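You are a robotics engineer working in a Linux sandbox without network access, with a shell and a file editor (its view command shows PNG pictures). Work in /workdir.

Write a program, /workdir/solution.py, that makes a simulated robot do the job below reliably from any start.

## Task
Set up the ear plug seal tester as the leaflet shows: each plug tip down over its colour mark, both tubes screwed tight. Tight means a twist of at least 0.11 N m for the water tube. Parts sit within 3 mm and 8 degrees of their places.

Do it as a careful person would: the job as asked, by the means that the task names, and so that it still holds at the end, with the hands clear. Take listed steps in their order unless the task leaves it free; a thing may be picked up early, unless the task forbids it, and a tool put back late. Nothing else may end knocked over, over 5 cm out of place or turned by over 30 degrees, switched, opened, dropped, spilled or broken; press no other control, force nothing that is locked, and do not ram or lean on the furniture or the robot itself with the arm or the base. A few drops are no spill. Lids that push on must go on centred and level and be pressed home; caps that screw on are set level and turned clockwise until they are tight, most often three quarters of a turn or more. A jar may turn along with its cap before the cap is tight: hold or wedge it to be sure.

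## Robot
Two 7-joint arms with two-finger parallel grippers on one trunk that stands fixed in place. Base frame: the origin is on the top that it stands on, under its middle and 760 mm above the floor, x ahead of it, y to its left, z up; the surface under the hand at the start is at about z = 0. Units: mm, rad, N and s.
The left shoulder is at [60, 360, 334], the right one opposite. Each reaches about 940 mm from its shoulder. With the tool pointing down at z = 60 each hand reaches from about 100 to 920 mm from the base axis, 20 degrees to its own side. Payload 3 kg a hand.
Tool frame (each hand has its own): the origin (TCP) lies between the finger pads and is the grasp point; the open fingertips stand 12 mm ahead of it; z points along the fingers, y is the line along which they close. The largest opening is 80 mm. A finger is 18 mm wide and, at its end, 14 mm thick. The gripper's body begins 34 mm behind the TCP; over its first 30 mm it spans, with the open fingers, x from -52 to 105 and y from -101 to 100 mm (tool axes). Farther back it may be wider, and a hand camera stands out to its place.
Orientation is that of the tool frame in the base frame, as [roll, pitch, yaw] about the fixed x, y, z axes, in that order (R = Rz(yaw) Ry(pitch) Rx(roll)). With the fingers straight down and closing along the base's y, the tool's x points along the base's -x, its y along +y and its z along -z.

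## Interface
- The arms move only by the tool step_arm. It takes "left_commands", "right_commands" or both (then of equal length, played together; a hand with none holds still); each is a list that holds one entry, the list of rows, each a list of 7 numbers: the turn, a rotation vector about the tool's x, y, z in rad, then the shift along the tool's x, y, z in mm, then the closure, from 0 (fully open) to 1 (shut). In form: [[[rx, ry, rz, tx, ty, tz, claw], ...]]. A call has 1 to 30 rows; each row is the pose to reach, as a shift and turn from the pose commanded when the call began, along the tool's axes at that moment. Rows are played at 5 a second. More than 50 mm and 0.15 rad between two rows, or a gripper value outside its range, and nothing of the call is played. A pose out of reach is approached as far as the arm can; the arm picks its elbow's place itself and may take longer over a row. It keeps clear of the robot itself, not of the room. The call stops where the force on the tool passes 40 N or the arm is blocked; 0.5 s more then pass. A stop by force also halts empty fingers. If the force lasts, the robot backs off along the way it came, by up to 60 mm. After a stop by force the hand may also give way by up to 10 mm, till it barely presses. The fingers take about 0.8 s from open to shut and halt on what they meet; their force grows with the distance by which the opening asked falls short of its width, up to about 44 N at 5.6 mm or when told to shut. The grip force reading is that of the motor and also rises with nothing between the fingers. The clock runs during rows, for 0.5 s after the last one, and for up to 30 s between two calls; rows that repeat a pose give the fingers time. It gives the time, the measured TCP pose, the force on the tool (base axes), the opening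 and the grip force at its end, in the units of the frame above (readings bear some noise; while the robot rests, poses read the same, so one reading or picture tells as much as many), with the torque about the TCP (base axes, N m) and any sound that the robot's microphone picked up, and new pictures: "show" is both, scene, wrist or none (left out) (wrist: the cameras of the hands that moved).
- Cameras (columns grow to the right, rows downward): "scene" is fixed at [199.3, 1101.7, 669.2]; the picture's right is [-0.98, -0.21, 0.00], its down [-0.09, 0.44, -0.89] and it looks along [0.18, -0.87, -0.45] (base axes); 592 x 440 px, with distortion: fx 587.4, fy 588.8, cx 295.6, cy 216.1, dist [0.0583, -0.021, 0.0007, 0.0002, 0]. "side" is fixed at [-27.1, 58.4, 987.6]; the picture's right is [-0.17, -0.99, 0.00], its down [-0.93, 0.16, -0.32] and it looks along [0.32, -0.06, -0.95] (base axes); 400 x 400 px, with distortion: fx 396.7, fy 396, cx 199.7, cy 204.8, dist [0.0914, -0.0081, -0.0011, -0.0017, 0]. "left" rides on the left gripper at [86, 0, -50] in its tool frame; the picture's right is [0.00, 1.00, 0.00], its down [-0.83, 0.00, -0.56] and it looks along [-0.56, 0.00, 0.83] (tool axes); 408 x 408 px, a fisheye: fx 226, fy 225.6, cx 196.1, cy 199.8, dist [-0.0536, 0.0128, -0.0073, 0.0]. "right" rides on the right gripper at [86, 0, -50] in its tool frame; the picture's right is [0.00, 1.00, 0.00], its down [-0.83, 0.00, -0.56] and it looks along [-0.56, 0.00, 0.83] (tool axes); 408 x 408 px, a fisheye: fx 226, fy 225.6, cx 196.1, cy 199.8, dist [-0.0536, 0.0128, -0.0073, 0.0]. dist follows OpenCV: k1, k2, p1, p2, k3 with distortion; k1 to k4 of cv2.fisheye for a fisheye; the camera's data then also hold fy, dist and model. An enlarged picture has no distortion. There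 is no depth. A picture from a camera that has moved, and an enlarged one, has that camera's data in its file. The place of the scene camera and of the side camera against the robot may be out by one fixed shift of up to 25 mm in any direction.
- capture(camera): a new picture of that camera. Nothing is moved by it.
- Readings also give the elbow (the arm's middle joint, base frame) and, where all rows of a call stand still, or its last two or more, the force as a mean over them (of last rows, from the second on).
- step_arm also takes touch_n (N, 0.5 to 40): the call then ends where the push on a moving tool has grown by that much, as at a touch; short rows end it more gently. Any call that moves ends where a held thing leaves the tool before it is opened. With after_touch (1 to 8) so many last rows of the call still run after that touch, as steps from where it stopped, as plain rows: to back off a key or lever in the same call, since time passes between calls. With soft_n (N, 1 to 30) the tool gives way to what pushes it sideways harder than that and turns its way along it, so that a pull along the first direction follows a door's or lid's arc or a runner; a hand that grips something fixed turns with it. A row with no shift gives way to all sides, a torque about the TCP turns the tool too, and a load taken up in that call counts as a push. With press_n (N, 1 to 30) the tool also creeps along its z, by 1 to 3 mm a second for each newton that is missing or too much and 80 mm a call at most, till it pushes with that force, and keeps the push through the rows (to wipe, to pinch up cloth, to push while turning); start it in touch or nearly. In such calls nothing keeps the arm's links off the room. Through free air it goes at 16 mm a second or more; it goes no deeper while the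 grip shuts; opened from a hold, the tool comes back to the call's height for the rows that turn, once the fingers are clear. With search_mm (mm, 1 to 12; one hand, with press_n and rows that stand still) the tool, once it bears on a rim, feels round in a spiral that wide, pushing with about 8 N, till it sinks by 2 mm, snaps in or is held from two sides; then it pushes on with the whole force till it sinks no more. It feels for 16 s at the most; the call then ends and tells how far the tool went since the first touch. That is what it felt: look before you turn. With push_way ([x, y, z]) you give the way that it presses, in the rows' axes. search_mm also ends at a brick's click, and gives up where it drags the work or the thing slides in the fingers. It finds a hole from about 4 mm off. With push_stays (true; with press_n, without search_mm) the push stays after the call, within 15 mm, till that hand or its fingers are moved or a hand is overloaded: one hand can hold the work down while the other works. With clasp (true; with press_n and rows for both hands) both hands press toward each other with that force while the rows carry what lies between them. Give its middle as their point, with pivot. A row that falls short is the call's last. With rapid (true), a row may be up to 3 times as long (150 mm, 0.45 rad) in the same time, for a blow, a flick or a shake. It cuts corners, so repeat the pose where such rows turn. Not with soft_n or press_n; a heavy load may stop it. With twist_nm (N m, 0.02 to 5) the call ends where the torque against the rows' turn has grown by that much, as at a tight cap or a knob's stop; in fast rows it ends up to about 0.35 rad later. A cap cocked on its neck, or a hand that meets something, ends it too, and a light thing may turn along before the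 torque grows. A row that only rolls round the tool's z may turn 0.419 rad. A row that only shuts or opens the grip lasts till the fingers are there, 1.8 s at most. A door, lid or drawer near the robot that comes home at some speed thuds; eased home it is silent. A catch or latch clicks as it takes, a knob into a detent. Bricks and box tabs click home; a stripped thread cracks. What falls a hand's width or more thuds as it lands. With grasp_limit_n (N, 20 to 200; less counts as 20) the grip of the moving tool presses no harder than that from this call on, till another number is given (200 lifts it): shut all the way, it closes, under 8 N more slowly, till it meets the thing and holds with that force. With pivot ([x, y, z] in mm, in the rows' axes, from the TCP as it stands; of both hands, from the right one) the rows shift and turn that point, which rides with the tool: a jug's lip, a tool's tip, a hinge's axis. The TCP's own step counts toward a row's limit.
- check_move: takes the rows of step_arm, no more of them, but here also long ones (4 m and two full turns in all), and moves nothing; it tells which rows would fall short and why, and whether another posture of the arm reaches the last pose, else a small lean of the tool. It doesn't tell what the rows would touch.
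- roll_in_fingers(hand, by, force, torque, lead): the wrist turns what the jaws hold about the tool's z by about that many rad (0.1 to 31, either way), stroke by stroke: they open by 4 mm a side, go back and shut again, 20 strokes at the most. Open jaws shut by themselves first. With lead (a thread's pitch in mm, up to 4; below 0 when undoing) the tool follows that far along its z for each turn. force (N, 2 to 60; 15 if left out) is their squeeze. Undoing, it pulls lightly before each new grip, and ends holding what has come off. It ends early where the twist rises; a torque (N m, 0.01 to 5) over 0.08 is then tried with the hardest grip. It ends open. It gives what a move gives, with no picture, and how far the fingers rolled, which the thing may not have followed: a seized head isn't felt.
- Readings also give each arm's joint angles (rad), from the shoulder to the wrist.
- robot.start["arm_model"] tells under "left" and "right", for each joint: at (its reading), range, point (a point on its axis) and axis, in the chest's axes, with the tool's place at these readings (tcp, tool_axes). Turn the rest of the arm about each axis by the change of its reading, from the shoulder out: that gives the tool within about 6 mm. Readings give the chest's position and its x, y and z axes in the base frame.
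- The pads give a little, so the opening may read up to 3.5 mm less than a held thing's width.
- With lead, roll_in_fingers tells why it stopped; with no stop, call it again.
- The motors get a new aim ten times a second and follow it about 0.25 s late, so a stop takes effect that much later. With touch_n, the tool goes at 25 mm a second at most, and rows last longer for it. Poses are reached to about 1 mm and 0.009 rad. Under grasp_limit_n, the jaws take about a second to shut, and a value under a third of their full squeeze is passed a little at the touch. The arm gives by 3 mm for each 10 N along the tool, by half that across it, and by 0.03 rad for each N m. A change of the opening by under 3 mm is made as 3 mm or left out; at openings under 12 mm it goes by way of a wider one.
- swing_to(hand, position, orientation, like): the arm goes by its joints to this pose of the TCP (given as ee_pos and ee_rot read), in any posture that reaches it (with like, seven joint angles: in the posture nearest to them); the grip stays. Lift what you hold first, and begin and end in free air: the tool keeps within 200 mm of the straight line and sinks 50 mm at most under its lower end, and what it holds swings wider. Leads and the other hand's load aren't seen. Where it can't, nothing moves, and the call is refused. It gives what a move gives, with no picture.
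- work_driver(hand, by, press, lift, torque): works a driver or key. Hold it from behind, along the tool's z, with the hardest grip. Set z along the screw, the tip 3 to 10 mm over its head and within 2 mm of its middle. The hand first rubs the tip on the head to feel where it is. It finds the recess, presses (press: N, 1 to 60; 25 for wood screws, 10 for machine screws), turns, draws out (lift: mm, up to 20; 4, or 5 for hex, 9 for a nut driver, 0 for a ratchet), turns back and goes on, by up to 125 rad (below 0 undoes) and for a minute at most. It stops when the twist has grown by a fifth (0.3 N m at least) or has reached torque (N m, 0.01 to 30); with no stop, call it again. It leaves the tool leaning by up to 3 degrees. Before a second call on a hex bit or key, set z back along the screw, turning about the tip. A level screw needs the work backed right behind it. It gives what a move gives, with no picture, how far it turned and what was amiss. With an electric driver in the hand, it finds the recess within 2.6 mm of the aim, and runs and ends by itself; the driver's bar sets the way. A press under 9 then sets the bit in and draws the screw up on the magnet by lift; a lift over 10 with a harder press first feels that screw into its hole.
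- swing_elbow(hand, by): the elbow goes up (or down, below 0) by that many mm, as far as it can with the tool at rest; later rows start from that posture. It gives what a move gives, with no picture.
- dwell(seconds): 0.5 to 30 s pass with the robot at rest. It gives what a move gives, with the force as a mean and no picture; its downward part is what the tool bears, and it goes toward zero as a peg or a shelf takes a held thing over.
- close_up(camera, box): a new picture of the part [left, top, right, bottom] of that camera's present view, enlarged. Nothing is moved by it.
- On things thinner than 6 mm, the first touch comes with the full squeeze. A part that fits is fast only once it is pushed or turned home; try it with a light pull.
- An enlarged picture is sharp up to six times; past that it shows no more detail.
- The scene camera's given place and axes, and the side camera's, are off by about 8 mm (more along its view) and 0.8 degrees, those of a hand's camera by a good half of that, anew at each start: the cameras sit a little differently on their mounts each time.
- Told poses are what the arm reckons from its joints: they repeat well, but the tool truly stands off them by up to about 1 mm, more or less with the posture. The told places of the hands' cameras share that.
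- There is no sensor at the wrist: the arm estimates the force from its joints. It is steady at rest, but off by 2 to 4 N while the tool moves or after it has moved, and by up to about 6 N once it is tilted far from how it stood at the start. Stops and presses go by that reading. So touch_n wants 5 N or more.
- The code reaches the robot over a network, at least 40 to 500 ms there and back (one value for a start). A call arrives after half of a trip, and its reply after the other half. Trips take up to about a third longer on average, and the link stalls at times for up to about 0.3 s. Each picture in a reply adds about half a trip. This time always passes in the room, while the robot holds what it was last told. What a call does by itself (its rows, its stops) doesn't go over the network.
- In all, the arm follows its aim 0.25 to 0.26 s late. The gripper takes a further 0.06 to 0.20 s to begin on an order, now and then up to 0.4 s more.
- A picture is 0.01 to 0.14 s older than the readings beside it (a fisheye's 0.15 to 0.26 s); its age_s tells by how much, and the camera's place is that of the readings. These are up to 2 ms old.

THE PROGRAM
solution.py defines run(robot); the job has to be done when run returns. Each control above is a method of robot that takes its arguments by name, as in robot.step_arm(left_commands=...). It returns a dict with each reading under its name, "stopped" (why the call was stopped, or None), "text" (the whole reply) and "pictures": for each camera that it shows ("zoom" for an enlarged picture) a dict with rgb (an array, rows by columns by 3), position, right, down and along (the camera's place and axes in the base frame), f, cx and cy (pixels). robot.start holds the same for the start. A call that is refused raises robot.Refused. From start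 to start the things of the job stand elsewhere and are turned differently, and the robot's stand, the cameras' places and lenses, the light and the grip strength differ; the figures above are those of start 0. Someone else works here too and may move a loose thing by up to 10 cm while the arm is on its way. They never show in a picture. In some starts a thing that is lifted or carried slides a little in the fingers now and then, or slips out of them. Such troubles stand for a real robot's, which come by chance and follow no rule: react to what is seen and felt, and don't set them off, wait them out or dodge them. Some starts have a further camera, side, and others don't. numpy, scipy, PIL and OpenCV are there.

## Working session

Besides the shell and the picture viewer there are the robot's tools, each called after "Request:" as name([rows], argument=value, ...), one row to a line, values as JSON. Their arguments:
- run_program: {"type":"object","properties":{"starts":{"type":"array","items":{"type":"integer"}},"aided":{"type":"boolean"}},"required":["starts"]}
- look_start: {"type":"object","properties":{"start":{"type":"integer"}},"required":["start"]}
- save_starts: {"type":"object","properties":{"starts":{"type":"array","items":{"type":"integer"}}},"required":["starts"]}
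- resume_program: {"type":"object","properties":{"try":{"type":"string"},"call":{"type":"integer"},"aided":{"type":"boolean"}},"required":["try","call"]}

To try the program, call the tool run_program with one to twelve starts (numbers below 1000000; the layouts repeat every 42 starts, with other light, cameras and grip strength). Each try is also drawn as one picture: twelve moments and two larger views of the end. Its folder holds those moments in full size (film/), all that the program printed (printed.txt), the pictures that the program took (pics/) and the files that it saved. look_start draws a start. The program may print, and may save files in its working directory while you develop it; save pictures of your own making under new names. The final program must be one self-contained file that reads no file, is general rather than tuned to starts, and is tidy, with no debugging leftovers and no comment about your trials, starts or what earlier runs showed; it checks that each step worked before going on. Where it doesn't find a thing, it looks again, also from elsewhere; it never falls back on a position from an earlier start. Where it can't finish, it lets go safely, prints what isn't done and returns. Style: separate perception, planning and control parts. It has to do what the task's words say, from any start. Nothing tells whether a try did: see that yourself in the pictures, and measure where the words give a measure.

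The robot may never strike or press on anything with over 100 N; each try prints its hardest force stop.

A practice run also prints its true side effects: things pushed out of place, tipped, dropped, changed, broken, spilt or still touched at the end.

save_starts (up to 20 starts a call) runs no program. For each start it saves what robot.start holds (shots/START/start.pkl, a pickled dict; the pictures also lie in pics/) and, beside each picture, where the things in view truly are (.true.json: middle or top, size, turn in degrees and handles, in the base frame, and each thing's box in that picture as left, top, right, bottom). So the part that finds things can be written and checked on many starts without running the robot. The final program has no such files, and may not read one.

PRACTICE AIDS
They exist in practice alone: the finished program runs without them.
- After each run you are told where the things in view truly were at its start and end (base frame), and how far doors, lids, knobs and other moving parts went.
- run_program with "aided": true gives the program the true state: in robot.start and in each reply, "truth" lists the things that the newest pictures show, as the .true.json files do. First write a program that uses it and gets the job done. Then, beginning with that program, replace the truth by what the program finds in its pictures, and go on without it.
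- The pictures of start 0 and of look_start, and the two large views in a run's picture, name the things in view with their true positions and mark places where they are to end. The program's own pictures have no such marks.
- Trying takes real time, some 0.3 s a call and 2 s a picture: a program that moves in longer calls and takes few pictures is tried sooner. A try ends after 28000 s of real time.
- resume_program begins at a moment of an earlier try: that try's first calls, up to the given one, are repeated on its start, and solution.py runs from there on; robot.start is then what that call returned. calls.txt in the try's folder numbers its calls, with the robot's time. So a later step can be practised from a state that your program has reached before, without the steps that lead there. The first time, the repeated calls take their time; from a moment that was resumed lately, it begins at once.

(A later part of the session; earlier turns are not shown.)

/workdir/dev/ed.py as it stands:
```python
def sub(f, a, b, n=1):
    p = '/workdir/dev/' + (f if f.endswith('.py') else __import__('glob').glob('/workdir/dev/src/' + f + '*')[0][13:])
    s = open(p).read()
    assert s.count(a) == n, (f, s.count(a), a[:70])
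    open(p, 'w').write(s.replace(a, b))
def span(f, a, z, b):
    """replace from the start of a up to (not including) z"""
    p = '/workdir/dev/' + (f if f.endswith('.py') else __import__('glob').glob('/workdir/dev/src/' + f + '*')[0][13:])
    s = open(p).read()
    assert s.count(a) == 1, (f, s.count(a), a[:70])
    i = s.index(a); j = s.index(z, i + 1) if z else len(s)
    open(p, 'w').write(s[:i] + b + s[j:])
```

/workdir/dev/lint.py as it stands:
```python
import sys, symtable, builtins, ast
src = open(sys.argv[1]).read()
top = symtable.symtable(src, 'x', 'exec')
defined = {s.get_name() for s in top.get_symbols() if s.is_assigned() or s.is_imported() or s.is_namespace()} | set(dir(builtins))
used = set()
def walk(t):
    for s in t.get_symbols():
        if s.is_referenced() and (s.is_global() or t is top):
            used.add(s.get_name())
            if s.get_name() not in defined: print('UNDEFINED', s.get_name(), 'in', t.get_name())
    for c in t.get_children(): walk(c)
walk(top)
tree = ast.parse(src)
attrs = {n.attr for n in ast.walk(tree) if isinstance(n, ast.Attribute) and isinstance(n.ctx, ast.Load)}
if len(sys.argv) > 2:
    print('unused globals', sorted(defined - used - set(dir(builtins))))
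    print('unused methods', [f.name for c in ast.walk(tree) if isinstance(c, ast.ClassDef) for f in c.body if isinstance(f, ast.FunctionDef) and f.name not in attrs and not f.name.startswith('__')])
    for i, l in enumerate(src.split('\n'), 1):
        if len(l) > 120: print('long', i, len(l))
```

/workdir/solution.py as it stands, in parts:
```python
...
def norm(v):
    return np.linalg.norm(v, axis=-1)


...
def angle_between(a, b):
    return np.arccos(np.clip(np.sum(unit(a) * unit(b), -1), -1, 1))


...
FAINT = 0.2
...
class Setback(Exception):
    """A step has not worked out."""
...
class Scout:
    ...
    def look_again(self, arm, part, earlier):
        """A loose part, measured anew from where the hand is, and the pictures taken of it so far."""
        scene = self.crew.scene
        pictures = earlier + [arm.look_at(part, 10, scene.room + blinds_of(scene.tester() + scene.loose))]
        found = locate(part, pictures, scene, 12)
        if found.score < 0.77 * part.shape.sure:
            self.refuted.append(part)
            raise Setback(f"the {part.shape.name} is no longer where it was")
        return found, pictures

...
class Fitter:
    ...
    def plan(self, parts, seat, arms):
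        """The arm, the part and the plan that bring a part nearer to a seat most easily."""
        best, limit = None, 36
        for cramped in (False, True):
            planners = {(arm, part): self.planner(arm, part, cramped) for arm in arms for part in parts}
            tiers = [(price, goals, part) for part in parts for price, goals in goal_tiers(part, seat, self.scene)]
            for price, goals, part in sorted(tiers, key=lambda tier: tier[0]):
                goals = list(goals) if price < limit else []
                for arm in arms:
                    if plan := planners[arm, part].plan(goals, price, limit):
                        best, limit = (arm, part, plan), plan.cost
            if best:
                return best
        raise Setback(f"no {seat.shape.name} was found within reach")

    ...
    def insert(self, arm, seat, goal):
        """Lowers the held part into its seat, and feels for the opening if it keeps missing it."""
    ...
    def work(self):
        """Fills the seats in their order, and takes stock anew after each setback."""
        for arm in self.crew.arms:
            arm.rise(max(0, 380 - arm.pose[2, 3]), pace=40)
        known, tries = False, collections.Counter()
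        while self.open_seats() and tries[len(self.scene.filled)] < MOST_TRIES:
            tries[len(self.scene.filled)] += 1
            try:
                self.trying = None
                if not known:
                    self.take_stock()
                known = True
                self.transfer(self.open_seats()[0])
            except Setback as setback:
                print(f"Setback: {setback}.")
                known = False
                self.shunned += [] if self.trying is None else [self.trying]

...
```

```bash
cd /workdir/dev && cat src/40_kin.py src/50_plan.py
```

```text
# ======================================================================================
# Planning
# ======================================================================================

SELF_CLEARANCE = 28.0


def hand_solids(gap):
    """The gripper in its tool frame: fingers, body, side box, camera and its stalk."""
    solids = []
    for side in (-1, 1):
        solids.append(block((-9, 9), side * (gap / 2 + np.array([0, 14])), (-10, 12), spacing=6))
        solids.append(block((-10.5, 10.5), side * (gap / 2 + np.array([7, 24])), (-35, -8)))
    return solids + [
        block((-22, 22), (-102, 102), (-150, -34), spacing=24, pad=2),
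        block((-53, -22), (-18, 18), (-84, -35), spacing=18, pad=2),
        Solid(shift([88, 0, -67]) @ turn(Y, -0.6), [15, 15, 14], spacing=15, pad=3),
        block((22, 80), (-8, 8), (-100, -66), spacing=35, pad=2)]


class Space:
    """What one arm has to keep clear of: solids, the other arm, and a floor, which is the table top.

    The hand keeps further off the other arm than the links do, as the robot demands.
    """

    def __init__(self, solids, other_arm=(), floor=0.0):
        self.floor = floor
        self.solids = solids + [solid.padded(SELF_CLEARANCE) for solid in other_arm]
        self.leeway = SELF_CLEARANCE * (np.arange(len(self.solids)) >= len(solids))[:, None]
        self.frames = inverse(np.array([solid.pose for solid in self.solids]))
        self.half, self.rounded, self.pad = (np.array([[getattr(solid, name)] for solid in self.solids])
                                             for name in ("half", "rounded", "pad"))

    def distances(self, points):
        """From each solid (rows) to each of the points (columns)."""
        return surface_distance(apply(self.frames, points), self.half, self.rounded) - self.pad

    def distance(self, points):
        """How far points on the arm's links stay from everything."""
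        gaps = self.distances(points.reshape(-1, 3)) + self.leeway
        return np.minimum(gaps.min(0).reshape(points.shape[:-1]), points[..., 2] - self.floor)

    def clearance(self, body, poses, enough=20.0):
        """How far solids that ride on a frame stay from everything, at each pose of that frame."""
        out, back = np.full(len(poses), enough), inverse(poses)
        for piece in body:
            points = apply(poses, piece.points())
            out = np.minimum(out, points[..., 2].min(1) - piece.pad - self.floor)
            close = self.distances(spot(poses, spot(piece.pose))) < norm(piece.half) + piece.pad + enough
            for index in np.flatnonzero(close.any(1)):
                solid, which = self.solids[index], close[index] & (out > -8)
                if which.any():
                    gaps = solid.distance(points[which]).min(1) - piece.pad
                    if np.median(solid.half) < 30 and gaps.min() < 30:
                        gaps = np.minimum(gaps, piece.distance(apply(back[which], solid.points())).min(1) - solid.pad)
                    out[which] = np.minimum(out[which], gaps)
        return out


def signed_angle(axis, a, b):
    return np.arctan2(np.cross(a, b) @ axis, np.sum(a * b, -1) - (a @ axis) * (b @ axis))


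def two_turns(first, second, a, b, branch):
    """Angles about two square axes, the second applied first, that take direction a to b."""
    a, b = np.broadcast_arrays(unit(a), unit(b))
    u, v = b @ first, a @ second
    rest = 1 - u * u - v * v
    w = branch * np.sqrt(np.where(rest > 0, rest, np.nan))
    between = np.stack([u, v, w], -1) @ np.array([first, second, np.cross(first, second)])
    return signed_angle(first, between, b), signed_angle(second, a, between)


class Chain:
    """One arm's kinematics and the balls that cover its links."""

    def __init__(self, model, chest):
        self.at, self.limits = np.array(model["at"]), np.array(model["range"])
        self.points = apply(chest, np.array(model["point"]))
        self.axes = unit(np.array(model["axis"]) @ chest[:3, :3].T)
        tool = shift(model["tcp"])
        tool[:3, :3] = Rotation.from_matrix(np.array(model["tool_axes"]).T).as_matrix()
        self.tool_at = chest @ tool
        shoulder, _, upper, elbow, wrist, _, flange = self.points
        forearm = self.axes[4] * np.sign(self.axes[4] @ (wrist - elbow))
        balls = [(2, shoulder + f * (upper - shoulder), 62) for f in (0.35, 0.6, 0.85)]
        balls += [(3, elbow + d * self.axes[3], 62) for d in (-50, 50)]
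        balls += [(4, wrist - d * forearm, 60) for d in (290, 220, 0)]
        balls += [(4, wrist - d * forearm + 75 * self.axes[5], 52) for d in (150, 75, 0)]
        balls += [(5, flange - d * self.tool_at[:3, 2], 52) for d in (147, 92, 37)]
        self.ball_links, self.ball_centres, self.radii = (np.array(column) for column in zip(*balls))

    def joint(self, index, change):
        return turn(self.axes[index], change, self.points[index])

    def links(self, joints):
        moves = [self.joint(i, joints[..., i] - self.at[i]) for i in range(7)]
        return list(itertools.accumulate(moves, np.matmul))

    def tool(self, joints):
        return self.links(joints)[-1] @ self.tool_at

    def balls(self, joints):
        links = self.links(joints)
        return np.stack([spot(links[i], c) for i, c in zip(self.ball_links, self.ball_centres)], -2)

    def pedestal(self):
        x, y, z = self.points[0]
        column = [drum(radius, (0, top), (x, y), pad=2) for radius, top in ((73, 35), (68, 70), (64, 105), (60, z))]
        return column + [block((x - 155, x + 17), (y - 95, y + 95), (0, 16), pad=1),
                         block((x - 155, x + 8), (y - 84, y + 84), (0, 100), pad=2)]

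    def solids(self, joints):
        """The moving links, as obstacles for the other arm."""
        shoulder = Solid(shift(self.points[0]) @ turn(self.axes[0], joints[0]), [0, 70, 30], pad=64)
        return [shoulder] + [Solid(shift(c), [0, 0, 0], pad=r + 10) for c, r in zip(self.balls(joints), self.radii)]

    def postures(self, pose, last=None):
        """Joint angles that reach a pose, for each of many angles of the last joint."""
        last = np.linspace(*self.limits[6], 64) if last is None else last
        shoulder, elbow, wrist = self.points[[0, 3, 4]]
        rest = pose @ inverse(self.tool_at) @ self.joint(6, self.at[6] - last)
        upper, lower = shoulder - elbow, wrist - elbow
        reach = norm(spot(rest, wrist) - shoulder)
        cosine = (upper @ upper + lower @ lower - reach ** 2) / (2 * norm(upper) * norm(lower))
        bend = signed_angle(self.axes[3], lower, upper)
        q4 = bend - np.sign(bend) * np.arccos(np.where(np.abs(cosine) < 1, cosine, np.nan))
        found = []
        for wrist_branch, shoulder_branch in itertools.product((-1, 1), repeat=2):
            q5, q6 = two_turns(self.axes[4], self.axes[5], spot(inverse(rest), shoulder) - wrist,
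                               spot(self.joint(3, -q4), shoulder) - wrist, wrist_branch)
            ball = (rest @ self.joint(5, -q6) @ self.joint(4, -q5) @ self.joint(3, -q4))[:, :3, :3]
            q1, q2 = two_turns(self.axes[0], self.axes[1], self.axes[2], ball @ self.axes[2], shoulder_branch)
            twist = (self.joint(1, -q2) @ self.joint(0, -q1))[:, :3, :3] @ ball
            q3 = signed_angle(self.axes[2], self.axes[1], twist @ self.axes[1])
            found.append(np.stack([q1, q2, q3, q4, q5, q6, last - self.at[6]], -1) + self.at)
        found = np.concatenate(found)
        found = found[np.isfinite(found).all(1)]
        middle = self.limits.mean(1)
        found = (found - middle + np.pi) % (2 * np.pi) - np.pi + middle
        return found[self.slack(found).min(1) > 0.04]

    def follow(self, joints, pose):
        """The posture that the arm slides into when its tool goes straight to a pose, or None."""
        for _ in range(40):
            links = np.array(self.links(joints))
            tool = links[-1] @ self.tool_at
            error = np.r_[to_step(pose @ inverse(tool))[:3], (spot(pose) - spot(tool)) / 300]
            if norm(error) < 1e-3:
                return joints if self.slack(joints).min() > 0 else None
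            axes = np.einsum("nij,nj->ni", links[:, :3, :3], self.axes)
            arms = spot(tool) - np.einsum("nij,nj->ni", links[:, :3, :3], self.points) - spot(links)
            jacobian = np.c_[axes, np.cross(axes, arms) / 300]
            step = jacobian @ np.linalg.solve(jacobian.T @ jacobian + 1e-3 * np.eye(6), error)
            joints = joints + step * min(1, 0.2 / norm(step))
        return None

    def slack(self, joints):
        """How far each joint is from its end; the stretched elbow counts as an end."""
        low = np.maximum(self.limits[:, 0], [-9, -9, -9, 0.68, -9, -9, -9])
        return np.minimum(joints - low, self.limits[:, 1] - joints)

    def strain(self, joints):
        """Low for postures with the elbow up and all joints far from their ends."""
        near_end = np.maximum(0, 1 - self.slack(joints) / 0.35)
        awkward = ramp(np.abs(joints[..., [1, 3, 4]]), np.array([1.1, 2.8, 1.8]), np.array([1.5, 3.0, 2.6]))
        return 2.0 * (near_end ** 2).sum(-1) + 3.0 * awkward.sum(-1) + np.square(joints[..., [2, 4]]) @ [0.5, 0.15]


class Router:
    """Finds clear postures and joint paths for one arm and what rides on its tool."""

    def __init__(self, chain, space, body):
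        self.chain, self.space, self.body = chain, space, body

    def link_clearance(self, joints):
        gaps = self.space.distance(self.chain.balls(joints)) - self.chain.radii
        return gaps[..., 1:].min(-1)

    def posture(self, pose, near=None):
        """The easiest clear posture for a pose, or None, and its cost."""
        found = self.chain.postures(pose)
        cost = self.chain.strain(found) + (0 if near is None else 0.15 * norm(found - near))
        best = np.argsort(cost)[:30]
        best = best[self.link_clearance(found[best]) > 12]
        return (found[best[0]], cost[best[0]]) if len(best) else (None, np.inf)

    def can_slide(self, joints, pose):
        reached = self.chain.follow(joints, pose)
        return reached is not None and self.link_clearance(reached) > 12

    def is_clear(self, a, b):
        """Whether the straight joint path keeps a margin that grows with the distance from its ends."""
        joints = np.linspace(a, b, 4 + int(norm(b - a) / 0.04))
        if self.link_clearance(joints)[1:-1].min() < min(10, *self.link_clearance(joints[[0, -1]]) - 2):
            return False
        poses = self.chain.tool(joints)
        gaps = self.space.clearance(self.body, poses)
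        way = np.r_[0, np.cumsum(norm(np.diff(spot(poses), axis=0)))]
        need = np.minimum(np.minimum(gaps[0] + 0.1 * way, gaps[-1] + 0.1 * (way[-1] - way)) - 3, 14)
        return bool((gaps >= need).all())

    def route(self, start, goal, barred=()):
        """Postures from start to goal with clear straight paths between them, or None."""
        nodes = [start, goal]
        for joints in (start, goal, (start + goal) / 2):
            for rise in (50, 120, 220, 330):
                found = self.chain.postures(shift(rise * Z) @ self.chain.tool(joints))
                nodes += list(found[np.argsort(norm(found - joints))[:1]])
            nodes += [np.array([joints[0] + joints[2], lean, 0, bend, 0, np.pi - bend - lean, joints[6]])
                      for lean, bend in ((-0.6, 2.6), (-0.5, 2.1))]
        detours = np.linspace(start, goal, 60) + np.random.default_rng(len(barred)).normal(0, 0.3, (60, 7))
        route = self.search(np.array(nodes), barred)
        route = self.search(np.r_[nodes, detours], barred) if route is None else route
        return None if route is None else [start] + [end for leg in zip(route, route[1:]) for end in self.pieces(*leg)]

    def pieces(self, a, b):
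        """The ends of the pieces of a joint path, each so nearly straight that the robot takes no way of its own."""
        track = spot(self.chain.tool(np.linspace(a, b, 15)))
        bulge = norm(track - np.linspace(track[0], track[-1], 15)).max()
        if bulge < 150 and track[[0, -1], 2].min() - track[:, 2].min() < 30:
            return [b]
        return self.pieces(a, (a + b) / 2) + self.pieces((a + b) / 2, b)

    def search(self, nodes, barred):
        """The shortest clear way from the first to the second of some postures, by way of the others, or None."""
        usable = (self.space.clearance(self.body, self.chain.tool(nodes)) > 16) & (self.chain.slack(nodes).min(1) > 0)
        usable[:2] = True
        nodes = nodes[usable]
        queue, reached = [(0.0, 0.0, [0])], set()
        while queue:
            _, length, path = heapq.heappop(queue)
            here = path[-1]
            if here in reached:
                continue
            if len(path) > 1:
                leg = nodes[path[-2:]]
                if any(np.abs(leg - b).max() < 0.1 for b in barred) or not self.is_clear(*leg):
                    continue
            if here == 1:
                return nodes[path]
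            reached.add(here)
            for other in set(range(len(nodes))) - reached:
                onward = length + 0.2 + norm(nodes[other] - nodes[here])
                heapq.heappush(queue, (onward + norm(nodes[1] - nodes[other]), onward, path + [other]))
        return None


CLUTTER = block((-300, 1000), (-800, 800), (0, 84))
TRANSIT_HEIGHT = 98.0
LEAST_STRAIN = 0.3
UPRIGHT_PRICE, LYING_PRICE = 2, 8
SIGHT_LINE = Solid(shift([55, 0, -24]) @ turn(Y, 0.72), [35, 0, 0], spacing=7)


@dataclass(eq=False)
class Grip:
    """A way to hold a part: the tool's pose in the part's frame, the part's width there, and a cost."""
    pose: np.ndarray
    width: float
    cost: float

    @property
    def from_above(self):
        return self.pose[2, 2] < -0.999


def round_grips(shape, width, section, heights):
    """Grips across a round section of a part, from above and leaning to all degrees."""
    axis = np.outer(np.arange(*section, 0.5), Z)
    own, hand = Space(shape.solids, floor=-np.inf), hand_solids(width + 1)
    leans, least = np.radians([14, 26, 36, 44, 52, 60, 75, 90, 108, 128, 140]), 4 if shape in PLUGS.values() else 8
    for lean, (rank, height), aside in itertools.product([0, *leans, *-leans], enumerate(heights), (0, 4, 7.5, 10.5)):
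        pose = shift([aside * np.sign(lean), 0, height]) @ turn(Y, lean) @ DOWN
        on_pads = np.clip(8.5 - np.abs(apply(inverse(pose), axis) - 3 * Z).max(1), 0, 3).sum() / 2
        if (lean or not aside) and on_pads > least and own.clearance(hand, pose[None])[0] > 0.2:
            yield Grip(pose, width, 1.5 * abs(lean) + 0.5 * bool(lean) + 0.3 * rank + 0.03 * aside
                       + 2 * ramp(on_pads, 22, 11) + 7 * (on_pads < 11 or aside > 8))


def end_grips(shape):
    """Grips on both ends of a round part that lies on its side."""
    lying = lying_poses(shape)[0]
    for spin, aside in itertools.product((np.pi / 2, -np.pi / 2), (0, 4, -4, 7, -7)):
        tool = shift([0, aside, max(2 * shape.radius - 5, 13.5)]) @ DOWN @ turn(Z, spin)
        yield Grip(inverse(lying) @ tool, shape.height, 4.5 + 0.1 * aside ** 2 + 2 * (shape in PLUGS.values()))


def deck_grips():
    """Grips across the deck's width and, at a price, across one of its necks."""
    for lean in np.radians([0, 14, -14, 26, -26, 38, -38]):
        raised = shift((12 * np.cos(lean) + 9 * abs(np.sin(lean)) + 1.4) * Z) @ turn(Y, lean) @ DOWN
        for y, spin in itertools.product((0, 22, -22), (np.pi / 2, -np.pi / 2)):
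            yield Grip(shift(y * Y) @ turn(Z, spin) @ raised, 48, 3 * abs(lean) + 0.05 * abs(y))
        for centre, spin in itertools.product(SEATS, around(8)):
            yield Grip(shift([*centre, 10]) @ turn(Z, spin) @ raised, 28.3, 3 * abs(lean) + 3 + abs(np.sin(spin)))


SECTIONS = {CUP: [(36, (2, 40), (34, 39, 28, 10, 3))],
            TUBE: [(34, (18, 74), (61, 68, 32)), (38.8, (0, 16), (8, 3, -1))],
            CANAL: [(26, (20, 29.5), (33.3, 29, 25, 21)), (20, (1, 20), (6, 2))],
            **{plug: [(6.2, (20, 29.5), (31.5, 28, 33, 24)), (11.5, (4, 14), (11, 6))] for plug in PLUGS.values()}}


@functools.cache
def grips(shape):
    kinds = [deck_grips()] if shape is DECK else [end_grips(shape)] + [round_grips(shape, *s) for s in SECTIONS[shape]]
    return sorted(itertools.chain(*kinds), key=lambda grip: grip.cost)


@dataclass
class Approach:
    """A tool pose at a part, the opening that the fingers come or go with, and the posture that reaches it."""
    pose: np.ndarray
    back: float
    opening: float
    joints: np.ndarray
    cost: float

    @property
    def near(self):
        """The pose from which the hand comes in along its fingers."""
        return self.pose @ shift(-self.back * Z)


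@dataclass
class Plan:
    """How one arm takes a part and where it puts it: on its seat, or somewhere to be gripped anew."""
    grip: Grip
    pick: Approach
    goal: np.ndarray
    place: Approach
    final: bool
    cost: float

    @property
    def on_tester(self):
        return self.final or self.goal[2, 3] > SHOULDER


class Planner:
    """Plans how one arm takes a part and puts it down, shunning tool poses that have failed before.

    `admits` has the last word on whether the arm can get to a tool pose.
    """

    def __init__(self, part, chain, joints, space, shunned, admits):
        self.part, self.chain, self.joints, self.space, self.shunned = part, chain, joints, space, shunned
        self.admits, self.tool, self.memory = admits, chain.tool(joints), {}

    def clear_poses(self, poses, back, openings):
        """Cost, opening and pose, for the tool poses that the hand can come into and be lifted out of.

        Poses that have failed cost more. The one that the hand is about to reach costs less and needs less room.
        """
        at_hand = np.array([is_close(pose, self.tool, 70, 0.2) for pose in poses])
        for rank, opening in enumerate(openings):
            hand = hand_solids(opening)
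            fits = self.space.clearance(hand, poses, 2.0) + 1.7 * at_hand > 1
            if fits.any() and opening <= 80:
                free = poses[fits]
                ways = [free @ shift(-d * Z) for d in (0, back / 2, back)] + [shift(h * Z) @ free for h in (25, 60)]
                gaps = self.space.clearance(hand, np.concatenate(ways), 8.0).reshape(len(ways), -1).min(0)
                costs = rank + ramp(gaps, 8, 1) + 0.8 * ramp(self.space.clearance([SIGHT_LINE], free), 16, 4)
                for pose, gap, cost, bonus in zip(free, gaps, costs, at_hand[fits]):
                    if gap + 1.7 * bonus > 1:
                        failures = sum(is_close(pose, other, 25, 0.6) for other in self.shunned)
                        yield cost + 2 * failures ** 2 - bonus, opening, pose

    def approach(self, poses, grip, openings, joints):
        """The best of the tool poses for a grip, with the fingers at one of the openings, or None."""
        shape, poses = self.part.shape, poses[poses[..., 2, 2] < -0.45]
        if not len(poses):
            return None
        back = 27 - apply(inverse(grip.pose), shape.surface)[:, 2].min() if shape.is_round else 40
        router, best = Router(self.chain, self.space, []), None
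        for cost, opening, pose in sorted(self.clear_poses(poses, back, openings), key=lambda option: option[0]):
            if best and cost + LEAST_STRAIN >= best.cost:
                break
            posture, strain = router.posture(pose, joints)
            if cost + strain < (best.cost if best else np.inf):
                lifted = (shift(80 * Z) @ pose @ shift(-d * Z) for d in (0, back))
                if all(router.can_slide(posture, top) for top in lifted) and self.admits(pose, opening):
                    best = Approach(pose, back, opening, posture, cost + strain)
        return best

    @remembered
    def pick(self, grip, skew):
        """Round parts are taken at any turn about their axis; one that is only to be laid down, also askew."""
        part, pose, spins = self.part, self.part.pose, [0]
        if part.shape.is_round:
            leaning = np.arctan2(part.axis[1], part.axis[0]) * (angle_between(part.axis, Z) > 0.15)
            pose, spins = along(spot(pose), part.axis), leaning + around(24)
        poses = turn(Z, skew, spot(pose, spot(grip.pose) * Z)) @ pose @ turn(Z, spins) @ grip.pose
        width = grip.width / np.cos(skew) + 28 * abs(np.tan(skew))
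        return self.approach(poses, grip, (width + 18, np.clip(80, width + 6, width + 8)), self.joints)

    def place(self, grip, goal, joints):
        poses = goal @ grip.pose
        poses = poses[self.space.clearance(hand_solids(grip.width - 1.5)[:4], poses, 2.0) > 0.3]
        return self.approach(poses, grip, [min(grip.width + 12, 80)], joints)

    def plan(self, goals, price, limit):
        """The cheapest plan under a limit that brings the part to one of the goals; price 0 is for its seat."""
        shape, best = self.part.shape, None
        skews = (0, 0.35, -0.35, 0.65, -0.65) if abs(self.part.axis[2]) < 0.3 and price >= LYING_PRICE else (0,)
        ways = [(price + grip.cost + 2 * bool(skew) + 2 * abs(skew), grip, skew)
                for grip in grips(shape) for skew in skews if price or grip.from_above or not shape.is_round]
        for cost, grip, skew in sorted(ways, key=lambda way: way[0]):
            if cost + 2 * LEAST_STRAIN >= limit:
                break
            for goal in goals:
                pick = (goal[0] @ grip.pose)[2, 2] < -0.45 and self.pick(grip, skew)
                place = pick and cost + pick.cost + LEAST_STRAIN < limit and self.place(grip, goal, pick.joints)
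                if place and cost + pick.cost + place.cost < limit:
                    limit = cost + pick.cost + place.cost
                    best = Plan(grip, pick, place.pose @ inverse(grip.pose), place, not price, limit)
        return best


def upright_goals(part, scene):
    """The roomiest place to either side of the stand."""
    space = Space([solid for solid in scene.solids(but=part) if solid is not scene.board[0]])
    for spots in scene.flat_spots():
        room = space.distances(spots + 5 * Z).min(0)
        if room.max() > 32:
            yield shift(spots[np.minimum(room, 60).argmax()]) @ turn(Z, around(24))


def lying_poses(shape):
    """A round shape lying over the origin with its top toward x, rolled either way."""
    poses = turn(Y, np.radians(shape.lying_tilt)) @ turn(Z, [0, np.pi]) @ shift(-shape.middle)
    return shift(-lowest(shape.solids, poses[0]) * Z) @ poses


@functools.cache
def righting_hand(shape):
    """The room that the hand needs to take a shape, lying over the origin, so that it can be stood up."""
    upright = shift(SHOULDER * Z * (shape in PLUGS.values()))
    for grip, lying in itertools.product(grips(shape), lying_poses(shape)):
        hand = hand_solids(grip.width + 18)
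        if min(lowest(hand, pose @ grip.pose) for pose in (lying, upright)) > 1.5:
            return [solid.moved(lying @ grip.pose) for solid in hand]


def lying_goals(part, scene, headings, hand):
    """To either side of the stand, poses in which the part lies free at a new place, with room for a hand."""
    shape, lying = part.shape, lying_poses(part.shape)
    space = Space([solid.padded(6 * (solid is not scene.board[0])) for solid in scene.solids() + scene.awkward])
    room = [drum(shape.height / 2 + 20, (5, 80), spacing=20)] + hand
    for spots in scene.flat_spots():
        frames = shift(spots)[:, None] @ turn(Z, headings)
        free = space.clearance(room, frames.reshape(-1, 4, 4), 1.0).reshape(len(spots), -1) > 0
        best = np.minimum(free.mean(1), 0.7).argmax()
        if free.any():
            yield from (frames[best, free[best]] @ rest for rest in lying)


def goal_tiers(part, seat, scene):
    """Where a part may go next, with a price; each goal is a set of poses that differ by a turn about the vertical.

    Best is its seat, then upright on the board (a plug in its canal), then lying with its top away from the robot.
    """
    shape, home = part.shape, scene.seated(seat).pose
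    homes = home @ turn(Z, around(24 if shape.is_round else 2))
    yield 0, [homes]
    if not shape.is_round or (seat.thread and is_entered(part, seat, home)):
        return
    if shape in PLUGS.values():
        yield UPRIGHT_PRICE, [shift(rise * Z) @ homes for rise in (1.5, 4.5)]
    else:
        yield UPRIGHT_PRICE, upright_goals(part, scene)
    yield LYING_PRICE, lying_goals(part, scene, np.linspace(-0.8, 0.8, 7), righting_hand(shape))
    yield LYING_PRICE + 3, lying_goals(part, scene, np.linspace(-1.8, 1.8, 15), righting_hand(shape))
    yield LYING_PRICE + 9, lying_goals(part, scene, around(24), [])


def is_entered(part, seat, goal):
    """Whether a part stands in the opening of its seat, though perhaps not far in."""
    offset = spot(part.pose) - spot(goal)
    return norm(offset[:2]) < 4 and offset[2] < seat.depth and angle_between(part.axis, Z) < 0.2


def is_home(part, goal):
    offset = part.middle - spot(goal, part.shape.middle)
    return part.is_sure and norm(offset) < 2.6 and angle_between(part.axis, goal[:3, 2]) < 0.11


def is_close(a, b, distance, angle):
    return bool(norm(spot(a) - spot(b)) < distance and np.sum(a[:3, :3] * b[:3, :3]) > 1 + 2 * np.cos(angle))


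def over_goal(goal, held, tool):
    """The tool pose nearest to a given one that brings a part, held at a pose in the tool frame, to its goal."""
    now = tool @ held.pose
    if held.shape.is_round:
        return shift(spot(goal) - spot(now)) @ swing(now[:3, 2], goal[:3, 2], spot(now)) @ tool
    return goal @ turn(Z, np.pi * (goal[:3, 0] @ now[:3, 0] < 0)) @ inverse(held.pose)


def lowest(solids, pose):
    return min(apply(pose, solid.points())[:, 2].min() - solid.pad for solid in solids)


def raised(pose, body, least):
    """A tool pose lifted by at least so much, and till all that rides on the tool is over the clutter."""
    return shift(max(least, TRANSIT_HEIGHT - lowest(body, pose)) * Z) @ pose


def viewpoint(target, distance, yaw, tilt, aside):
    """The tool pose whose camera sees a target at a distance, and at an angle aside from its axis."""
    turned = turn(Z, yaw) @ DOWN @ turn(Y, tilt)
    return shift(target - spot(turned @ MOUNT @ turn(X, aside), distance * Z)) @ turned
```

```bash
cd /workdir/dev && export OMP_NUM_THREADS=1 && python - <<'E'
from ed import *
sub('70', '''        if found.score < 0.77 * part.shape.sure:
''', '''        unmoved = norm(found.middle - part.middle) < 2.5 and angle_between(found.axis, part.axis) < 0.2
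        if found.score < (0.8 * FAINT if unmoved else 0.77 * part.shape.sure):
''')
sub('70', '''            if best:
                return best
        raise Setback(f"no {seat''', '''            if best and (cramped or len(self.shunned) < 2):
                return best
        raise Setback(f"no {seat''')
sub('70', '''        """Fills the seats in their order, and takes stock anew after each setback."""''',
 '''        """Fills the seats in their order; takes stock anew after each setback, or a picture that can't be used."""''')
sub('70', '''            except Setback as setback:
                print(f"Setback: {setback}.")''', '''            except (Setback, ValueError, IndexError, cv2.error) as setback:
                print(f"Setback: {setback}.")''')
E
cat src/*.py > ../solution.py; python lint.py ../solution.py x; wc -l ../solution.py; awk 'length>120' ../solution.py | wc -l; grep -n "open(\|import\|truth\|save" ../solution.py | grep -v "arm.open\|self.open\|def open" ; md5sum ../solution.py; python -c "
import sys; sys.path.insert(0,'/workdir'); import solution; print('ok')"
```

```text
unused globals ['plug_shape', 'run']
unused methods []
1969 ../solution.py
0
5:import collections
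6:import functools
7:import heapq
8:import itertools
9:from dataclasses import dataclass
11:import cv2
12:import numpy as np
13:from numpy.lib.stride_tricks import sliding_window_view
14:from scipy.optimize import least_squares
15:from scipy.spatial.transform import Rotation
e57371dce138caacb8d7cdf9b615b51d  ../solution.py
ok
```

Request:
run_program(starts=[388869,254806,540197,223856,103233,195215,854618,853947,616399,178556,186222,6673])

```text
start 388869: the program ran to its end; ended at 888 s after 578 calls; force stops 0; side effects: none; picture: runs/025_start388869/film.png
truly, at the start (base frame, mm): tester deck middle [389.0, 329.0, 22.0], turned -99.0 degrees; drip cup middle [304.0, 315.0, 29.0], turned -68.0 degrees; model ear canal middle [381.0, 101.0, 24.0], turned 38.0 degrees; test ear plug middle [270.0, -365.0, 6.0], turned -172.0 degrees; drip cup middle [163.0, 194.0, 18.0], turned -85.0 degrees; model ear canal middle [247.0, -126.0, 24.0], turned -32.0 degrees; test ear plug middle [350.0, -299.0, 24.0], turned 127.0 degrees; water tube middle [408.0, -4.0, 46.0], turned -153.0 degrees; water tube middle [137.0, -212.0, 18.0], turned -101.0 degrees; tester leaflet middle [561.0, 134.0, 133.0], turned -91.0 degrees; ear plug case lid middle [653.0, -137.0, 28.0], turned to 26.0 degrees (shut 0.0, open 170.0); three-flange ear plug middle [709.0, -181.0, 6.0], turned 68.0 degrees; ear plug case middle [656.0, -136.0, 8.0], turned -73.0 degrees; three-flange ear plug middle [687.0, -71.0, 6.0], turned -67.0 degrees; ballpoint pen middle [690.0, -381.0, 5.0], turned 3.0 degrees; usb plug middle [540.0, -426.0, 47.0], turned -154.0 degrees
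truly, at the end (base frame, mm): tester deck middle [297.0, 0.0, 77.0], turned -90.0 degrees; drip cup middle [297.0, 34.0, 38.0], turned 157.0 degrees; model ear canal middle [297.0, -34.0, 82.0], turned -67.0 degrees; test ear plug middle [297.0, 35.0, 95.0], turned 153.0 degrees; drip cup middle [297.0, -34.0, 38.0], turned 75.0 degrees; model ear canal middle [297.0, 35.0, 82.0], turned -14.0 degrees; test ear plug middle [297.0, -33.0, 95.0], turned 110.0 degrees; water tube middle [297.0, 34.0, 114.0], turned -153.0 degrees; water tube middle [297.0, -34.0, 114.0], turned -102.0 degrees; camera swivel arm middle [306.0, -585.0, 383.0], turned to -0.0 degrees (shut -90.0, open 90.0); camera head middle [303.0, -595.0, 386.0], turned to -0.0 degrees (shut -45.0, open 45.0); pocket camera middle [300.0, -601.0, 334.0], turned -112.0 degrees; mobile phone middle [253.0, -654.0, 324.0], turned -112.0 degrees; table tripod middle [301.0, -577.0, 182.0], turned -90.0 degrees
truly, parts that move: ear plug case lid turns from 0 (shut) to 170 (open) degrees: 26 at the start, 26 to 26 on the way, 26 at the end; right mouse button slides from 0 (shut) to 1 (open) mm: -0 at the start, -0 to -0 on the way, -0 at the end; mouse wheel turns from 0 (shut) to 360 (open) degrees: -0 at the start, -0 to -0 on the way, -0 at the end; left mouse button slides from 0 (shut) to 1 (open) mm: -0 at the start, -0 to -0 on the way, -0 at the end; laptop power button slides from 0 (shut) to 1 (open) mm: -0 at the start, -0 to -0 on the way, -0 at the end; camera swivel arm turns from -90 (shut) to 90 (open) degrees: -0 at the start, -0 to -0 on the way, -0 at the end; camera head turns from -45 (shut) to 45 (open) degrees: -0 at the start, -0 to -0 on the way, -0 at the end
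The water tube bears a twist of 0.28 N m.
The water tube bears a twist of 0.16 N m.
The tester is set up.

start 254806: the program ran to its end; ended at 728 s after 475 calls; force stops 0; side effects: none; picture: runs/025_start254806/film.png
truly, at the start (base frame, mm): tester deck middle [315.0, 295.0, 27.0], turned 89.0 degrees; drip cup middle [246.0, 354.0, 29.0], turned -2.0 degrees; model ear canal middle [379.0, 54.0, 24.0], turned -71.0 degrees; test ear plug middle [225.0, -119.0, 24.0], turned -25.0 degrees; drip cup middle [160.0, 74.0, 29.0], turned 90.0 degrees; model ear canal middle [262.0, -311.0, 15.0], turned 38.0 degrees; test ear plug middle [222.0, -213.0, 24.0], turned -162.0 degrees; water tube middle [308.0, -101.0, 46.0], turned 155.0 degrees; water tube middle [303.0, -241.0, 46.0], turned 117.0 degrees; tester leaflet middle [510.0, 185.0, 133.0], turned -90.0 degrees; usb plug middle [490.0, -376.0, 47.0], turned -154.0 degrees; laptop power plug middle [413.0, -418.0, 78.0], turned -154.0 degrees; ear plug case lid middle [603.0, -87.0, 28.0], turned to 26.0 degrees (shut 0.0, open 170.0); right mouse button middle [398.0, -354.0, 25.0], slid to -0.0 (shut 0.0, open 1.0); computer mouse middle [424.0, -351.0, 17.0], turned -141.0 degrees; mouse wheel middle [405.0, -366.0, 24.0], turned to -0.0 degrees (shut 0.0, open 360.0)
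truly, at the end (base frame, mm): tester deck middle [247.0, 50.0, 77.0], turned 90.0 degrees; drip cup middle [248.0, 16.0, 38.0], turned -105.0 degrees; model ear canal middle [247.0, 84.0, 82.0], turned 18.0 degrees; test ear plug middle [247.0, 84.0, 95.0], turned -41.0 degrees; drip cup middle [247.0, 84.0, 38.0], turned 134.0 degrees; model ear canal middle [247.0, 16.0, 82.0], turned 67.0 degrees; test ear plug middle [247.0, 16.0, 95.0], turned -147.0 degrees; water tube middle [247.0, 84.0, 114.0], turned 109.0 degrees; water tube middle [247.0, 16.0, 114.0], turned 147.0 degrees; camera swivel arm middle [256.0, -535.0, 383.0], turned to -0.0 degrees (shut -90.0, open 90.0); camera head middle [253.0, -546.0, 386.0], turned to -0.0 degrees (shut -45.0, open 45.0); pocket camera middle [250.0, -551.0, 334.0], turned -112.0 degrees; mobile phone middle [203.0, -605.0, 324.0], turned -112.0 degrees; table tripod middle [251.0, -528.0, 182.0], turned -90.0 degrees
truly, parts that move: ear plug case lid turns from 0 (shut) to 170 (open) degrees: 26 at the start, 26 to 26 on the way, 26 at the end; right mouse button slides from 0 (shut) to 1 (open) mm: -0 at the start, -0 to -0 on the way, -0 at the end; mouse wheel turns from 0 (shut) to 360 (open) degrees: -0 at the start, -0 to -0 on the way, -0 at the end; slash key slides from 0 (shut) to 1 (open) mm: -0 at the start, -0 to -0 on the way, -0 at the end; right key slides from 0 (shut) to 1 (open) mm: -0 at the start, -0 to -0 on the way, -0 at the end; left mouse button slides from 0 (shut) to 1 (open) mm: -0 at the start, -0 to -0 on the way, -0 at the end; laptop power button slides from 0 (shut) to 1 (open) mm: -0 at the start, -0 to -0 on the way, -0 at the end; enter key slides from 0 (shut) to 1 (open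) mm: -0 at the start, -0 to -0 on the way, -0 at the end
The water tube bears a twist of 0.55 N m.
The water tube bears a twist of 0.17 N m.
The tester is set up.

start 540197: the program ran to its end; ended at 865 s after 527 calls; force stops 0; side effects: none; picture: runs/025_start540197/film.png
truly, at the start (base frame, mm): tester deck middle [365.0, 321.0, 23.0], turned 78.0 degrees; drip cup middle [270.0, 185.0, 29.0], turned -76.0 degrees; model ear canal middle [402.0, -82.0, 24.0], turned 71.0 degrees; test ear plug middle [219.0, 49.0, 24.0], turned 167.0 degrees; drip cup middle [164.0, 153.0, 18.0], turned -93.0 degrees; model ear canal middle [279.0, -291.0, 24.0], turned 20.0 degrees; test ear plug middle [443.0, -325.0, 24.0], turned 8.0 degrees; water tube middle [340.0, -188.0, 46.0], turned 169.0 degrees; water tube middle [136.0, -235.0, 19.0], turned -88.0 degrees; tester leaflet middle [560.0, 140.0, 133.0], turned -90.0 degrees; laptop power plug middle [463.0, -468.0, 78.0], turned -154.0 degrees; right mouse button middle [448.0, -404.0, 25.0], slid to -0.0 (shut 0.0, open 1.0); usb plug middle [540.0, -426.0, 47.0], turned -154.0 degrees; computer mouse middle [474.0, -401.0, 17.0], turned -141.0 degrees; left mouse button middle [466.0, -426.0, 25.0], slid to -0.0 (shut 0.0, open 1.0); camera cable middle [414.0, -531.0, 132.0]
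truly, at the end (base frame, mm): tester deck middle [297.0, 0.0, 77.0], turned 89.0 degrees; drip cup middle [298.0, 34.0, 38.0], turned 148.0 degrees; model ear canal middle [298.0, 34.0, 82.0], turned 145.0 degrees; test ear plug middle [297.0, 34.0, 95.0], turned 137.0 degrees; drip cup middle [297.0, -34.0, 38.0], turned 141.0 degrees; model ear canal middle [297.0, -34.0, 82.0], turned 20.0 degrees; test ear plug middle [297.0, -34.0, 95.0], turned 49.0 degrees; water tube middle [297.0, 34.0, 114.0], turned 153.0 degrees; water tube middle [297.0, -34.0, 114.0], turned -135.0 degrees; camera swivel arm middle [306.0, -585.0, 383.0], turned to -0.0 degrees (shut -90.0, open 90.0); camera head middle [303.0, -595.0, 386.0], turned to -0.0 degrees (shut -45.0, open 45.0); pocket camera middle [300.0, -601.0, 334.0], turned -112.0 degrees; small camera plug middle [327.0, -612.0, 299.0], turned -112.0 degrees; mobile phone middle [253.0, -654.0, 324.0], turned -112.0 degrees; table tripod middle [301.0, -577.0, 182.0], turned -90.0 degrees
truly, parts that move: right mouse button slides from 0 (shut) to 1 (open) mm: -0 at the start, -0 to -0 on the way, -0 at the end; left mouse button slides from 0 (shut) to 1 (open) mm: -0 at the start, -0 to -0 on the way, -0 at the end; ear plug case lid turns from 0 (shut) to 170 (open) degrees: 26 at the start, 26 to 26 on the way, 26 at the end; right key slides from 0 (shut) to 1 (open) mm: -0 at the start, -0 to -0 on the way, -0 at the end; enter key slides from 0 (shut) to 1 (open) mm: -0 at the start, -0 to -0 on the way, -0 at the end; slash key slides from 0 (shut) to 1 (open) mm: -0 at the start, -0 to -0 on the way, -0 at the end; laptop power button slides from 0 (shut) to 1 (open) mm: -0 at the start, -0 to -0 on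 the way, -0 at the end; camera swivel arm turns from -90 (shut) to 90 (open) degrees: -0 at the start, -0 to -0 on the way, -0 at the end
The water tube bears a twist of 0.42 N m.
The water tube bears a twist of 0.22 N m.
The tester is set up.

start 223856: the program ran to its end; ended at 856 s after 545 calls; force stops 0; side effects: none; picture: runs/025_start223856/film.png
truly, at the start (base frame, mm): tester deck middle [381.0, 230.0, 27.0], turned -90.0 degrees; drip cup middle [187.0, 106.0, 24.0], turned -17.0 degrees; model ear canal middle [422.0, -66.0, 24.0], turned -81.0 degrees; test ear plug middle [240.0, -127.0, 24.0], turned 34.0 degrees; drip cup middle [237.0, 198.0, 29.0], turned -177.0 degrees; model ear canal middle [230.0, -205.0, 24.0], turned 158.0 degrees; test ear plug middle [326.0, -349.0, 24.0], turned 164.0 degrees; water tube middle [385.0, 58.0, 46.0], turned -19.0 degrees; water tube middle [377.0, -262.0, 46.0], turned -76.0 degrees; tester leaflet middle [560.0, 135.0, 133.0], turned -90.0 degrees; usb plug middle [540.0, -426.0, 47.0], turned -154.0 degrees; laptop power plug middle [463.0, -468.0, 78.0], turned -154.0 degrees; right key middle [552.0, -481.0, 58.0], slid to -0.0 (shut 0.0, open 1.0); slash key middle [502.0, -505.0, 78.0], slid to -0.0 (shut 0.0, open 1.0); enter key middle [521.0, -502.0, 71.0], slid to -0.0 (shut 0.0, open 1.0); esc key middle [540.0, -499.0, 64.0], slid to -0.0 (shut 0.0, open 1.0)
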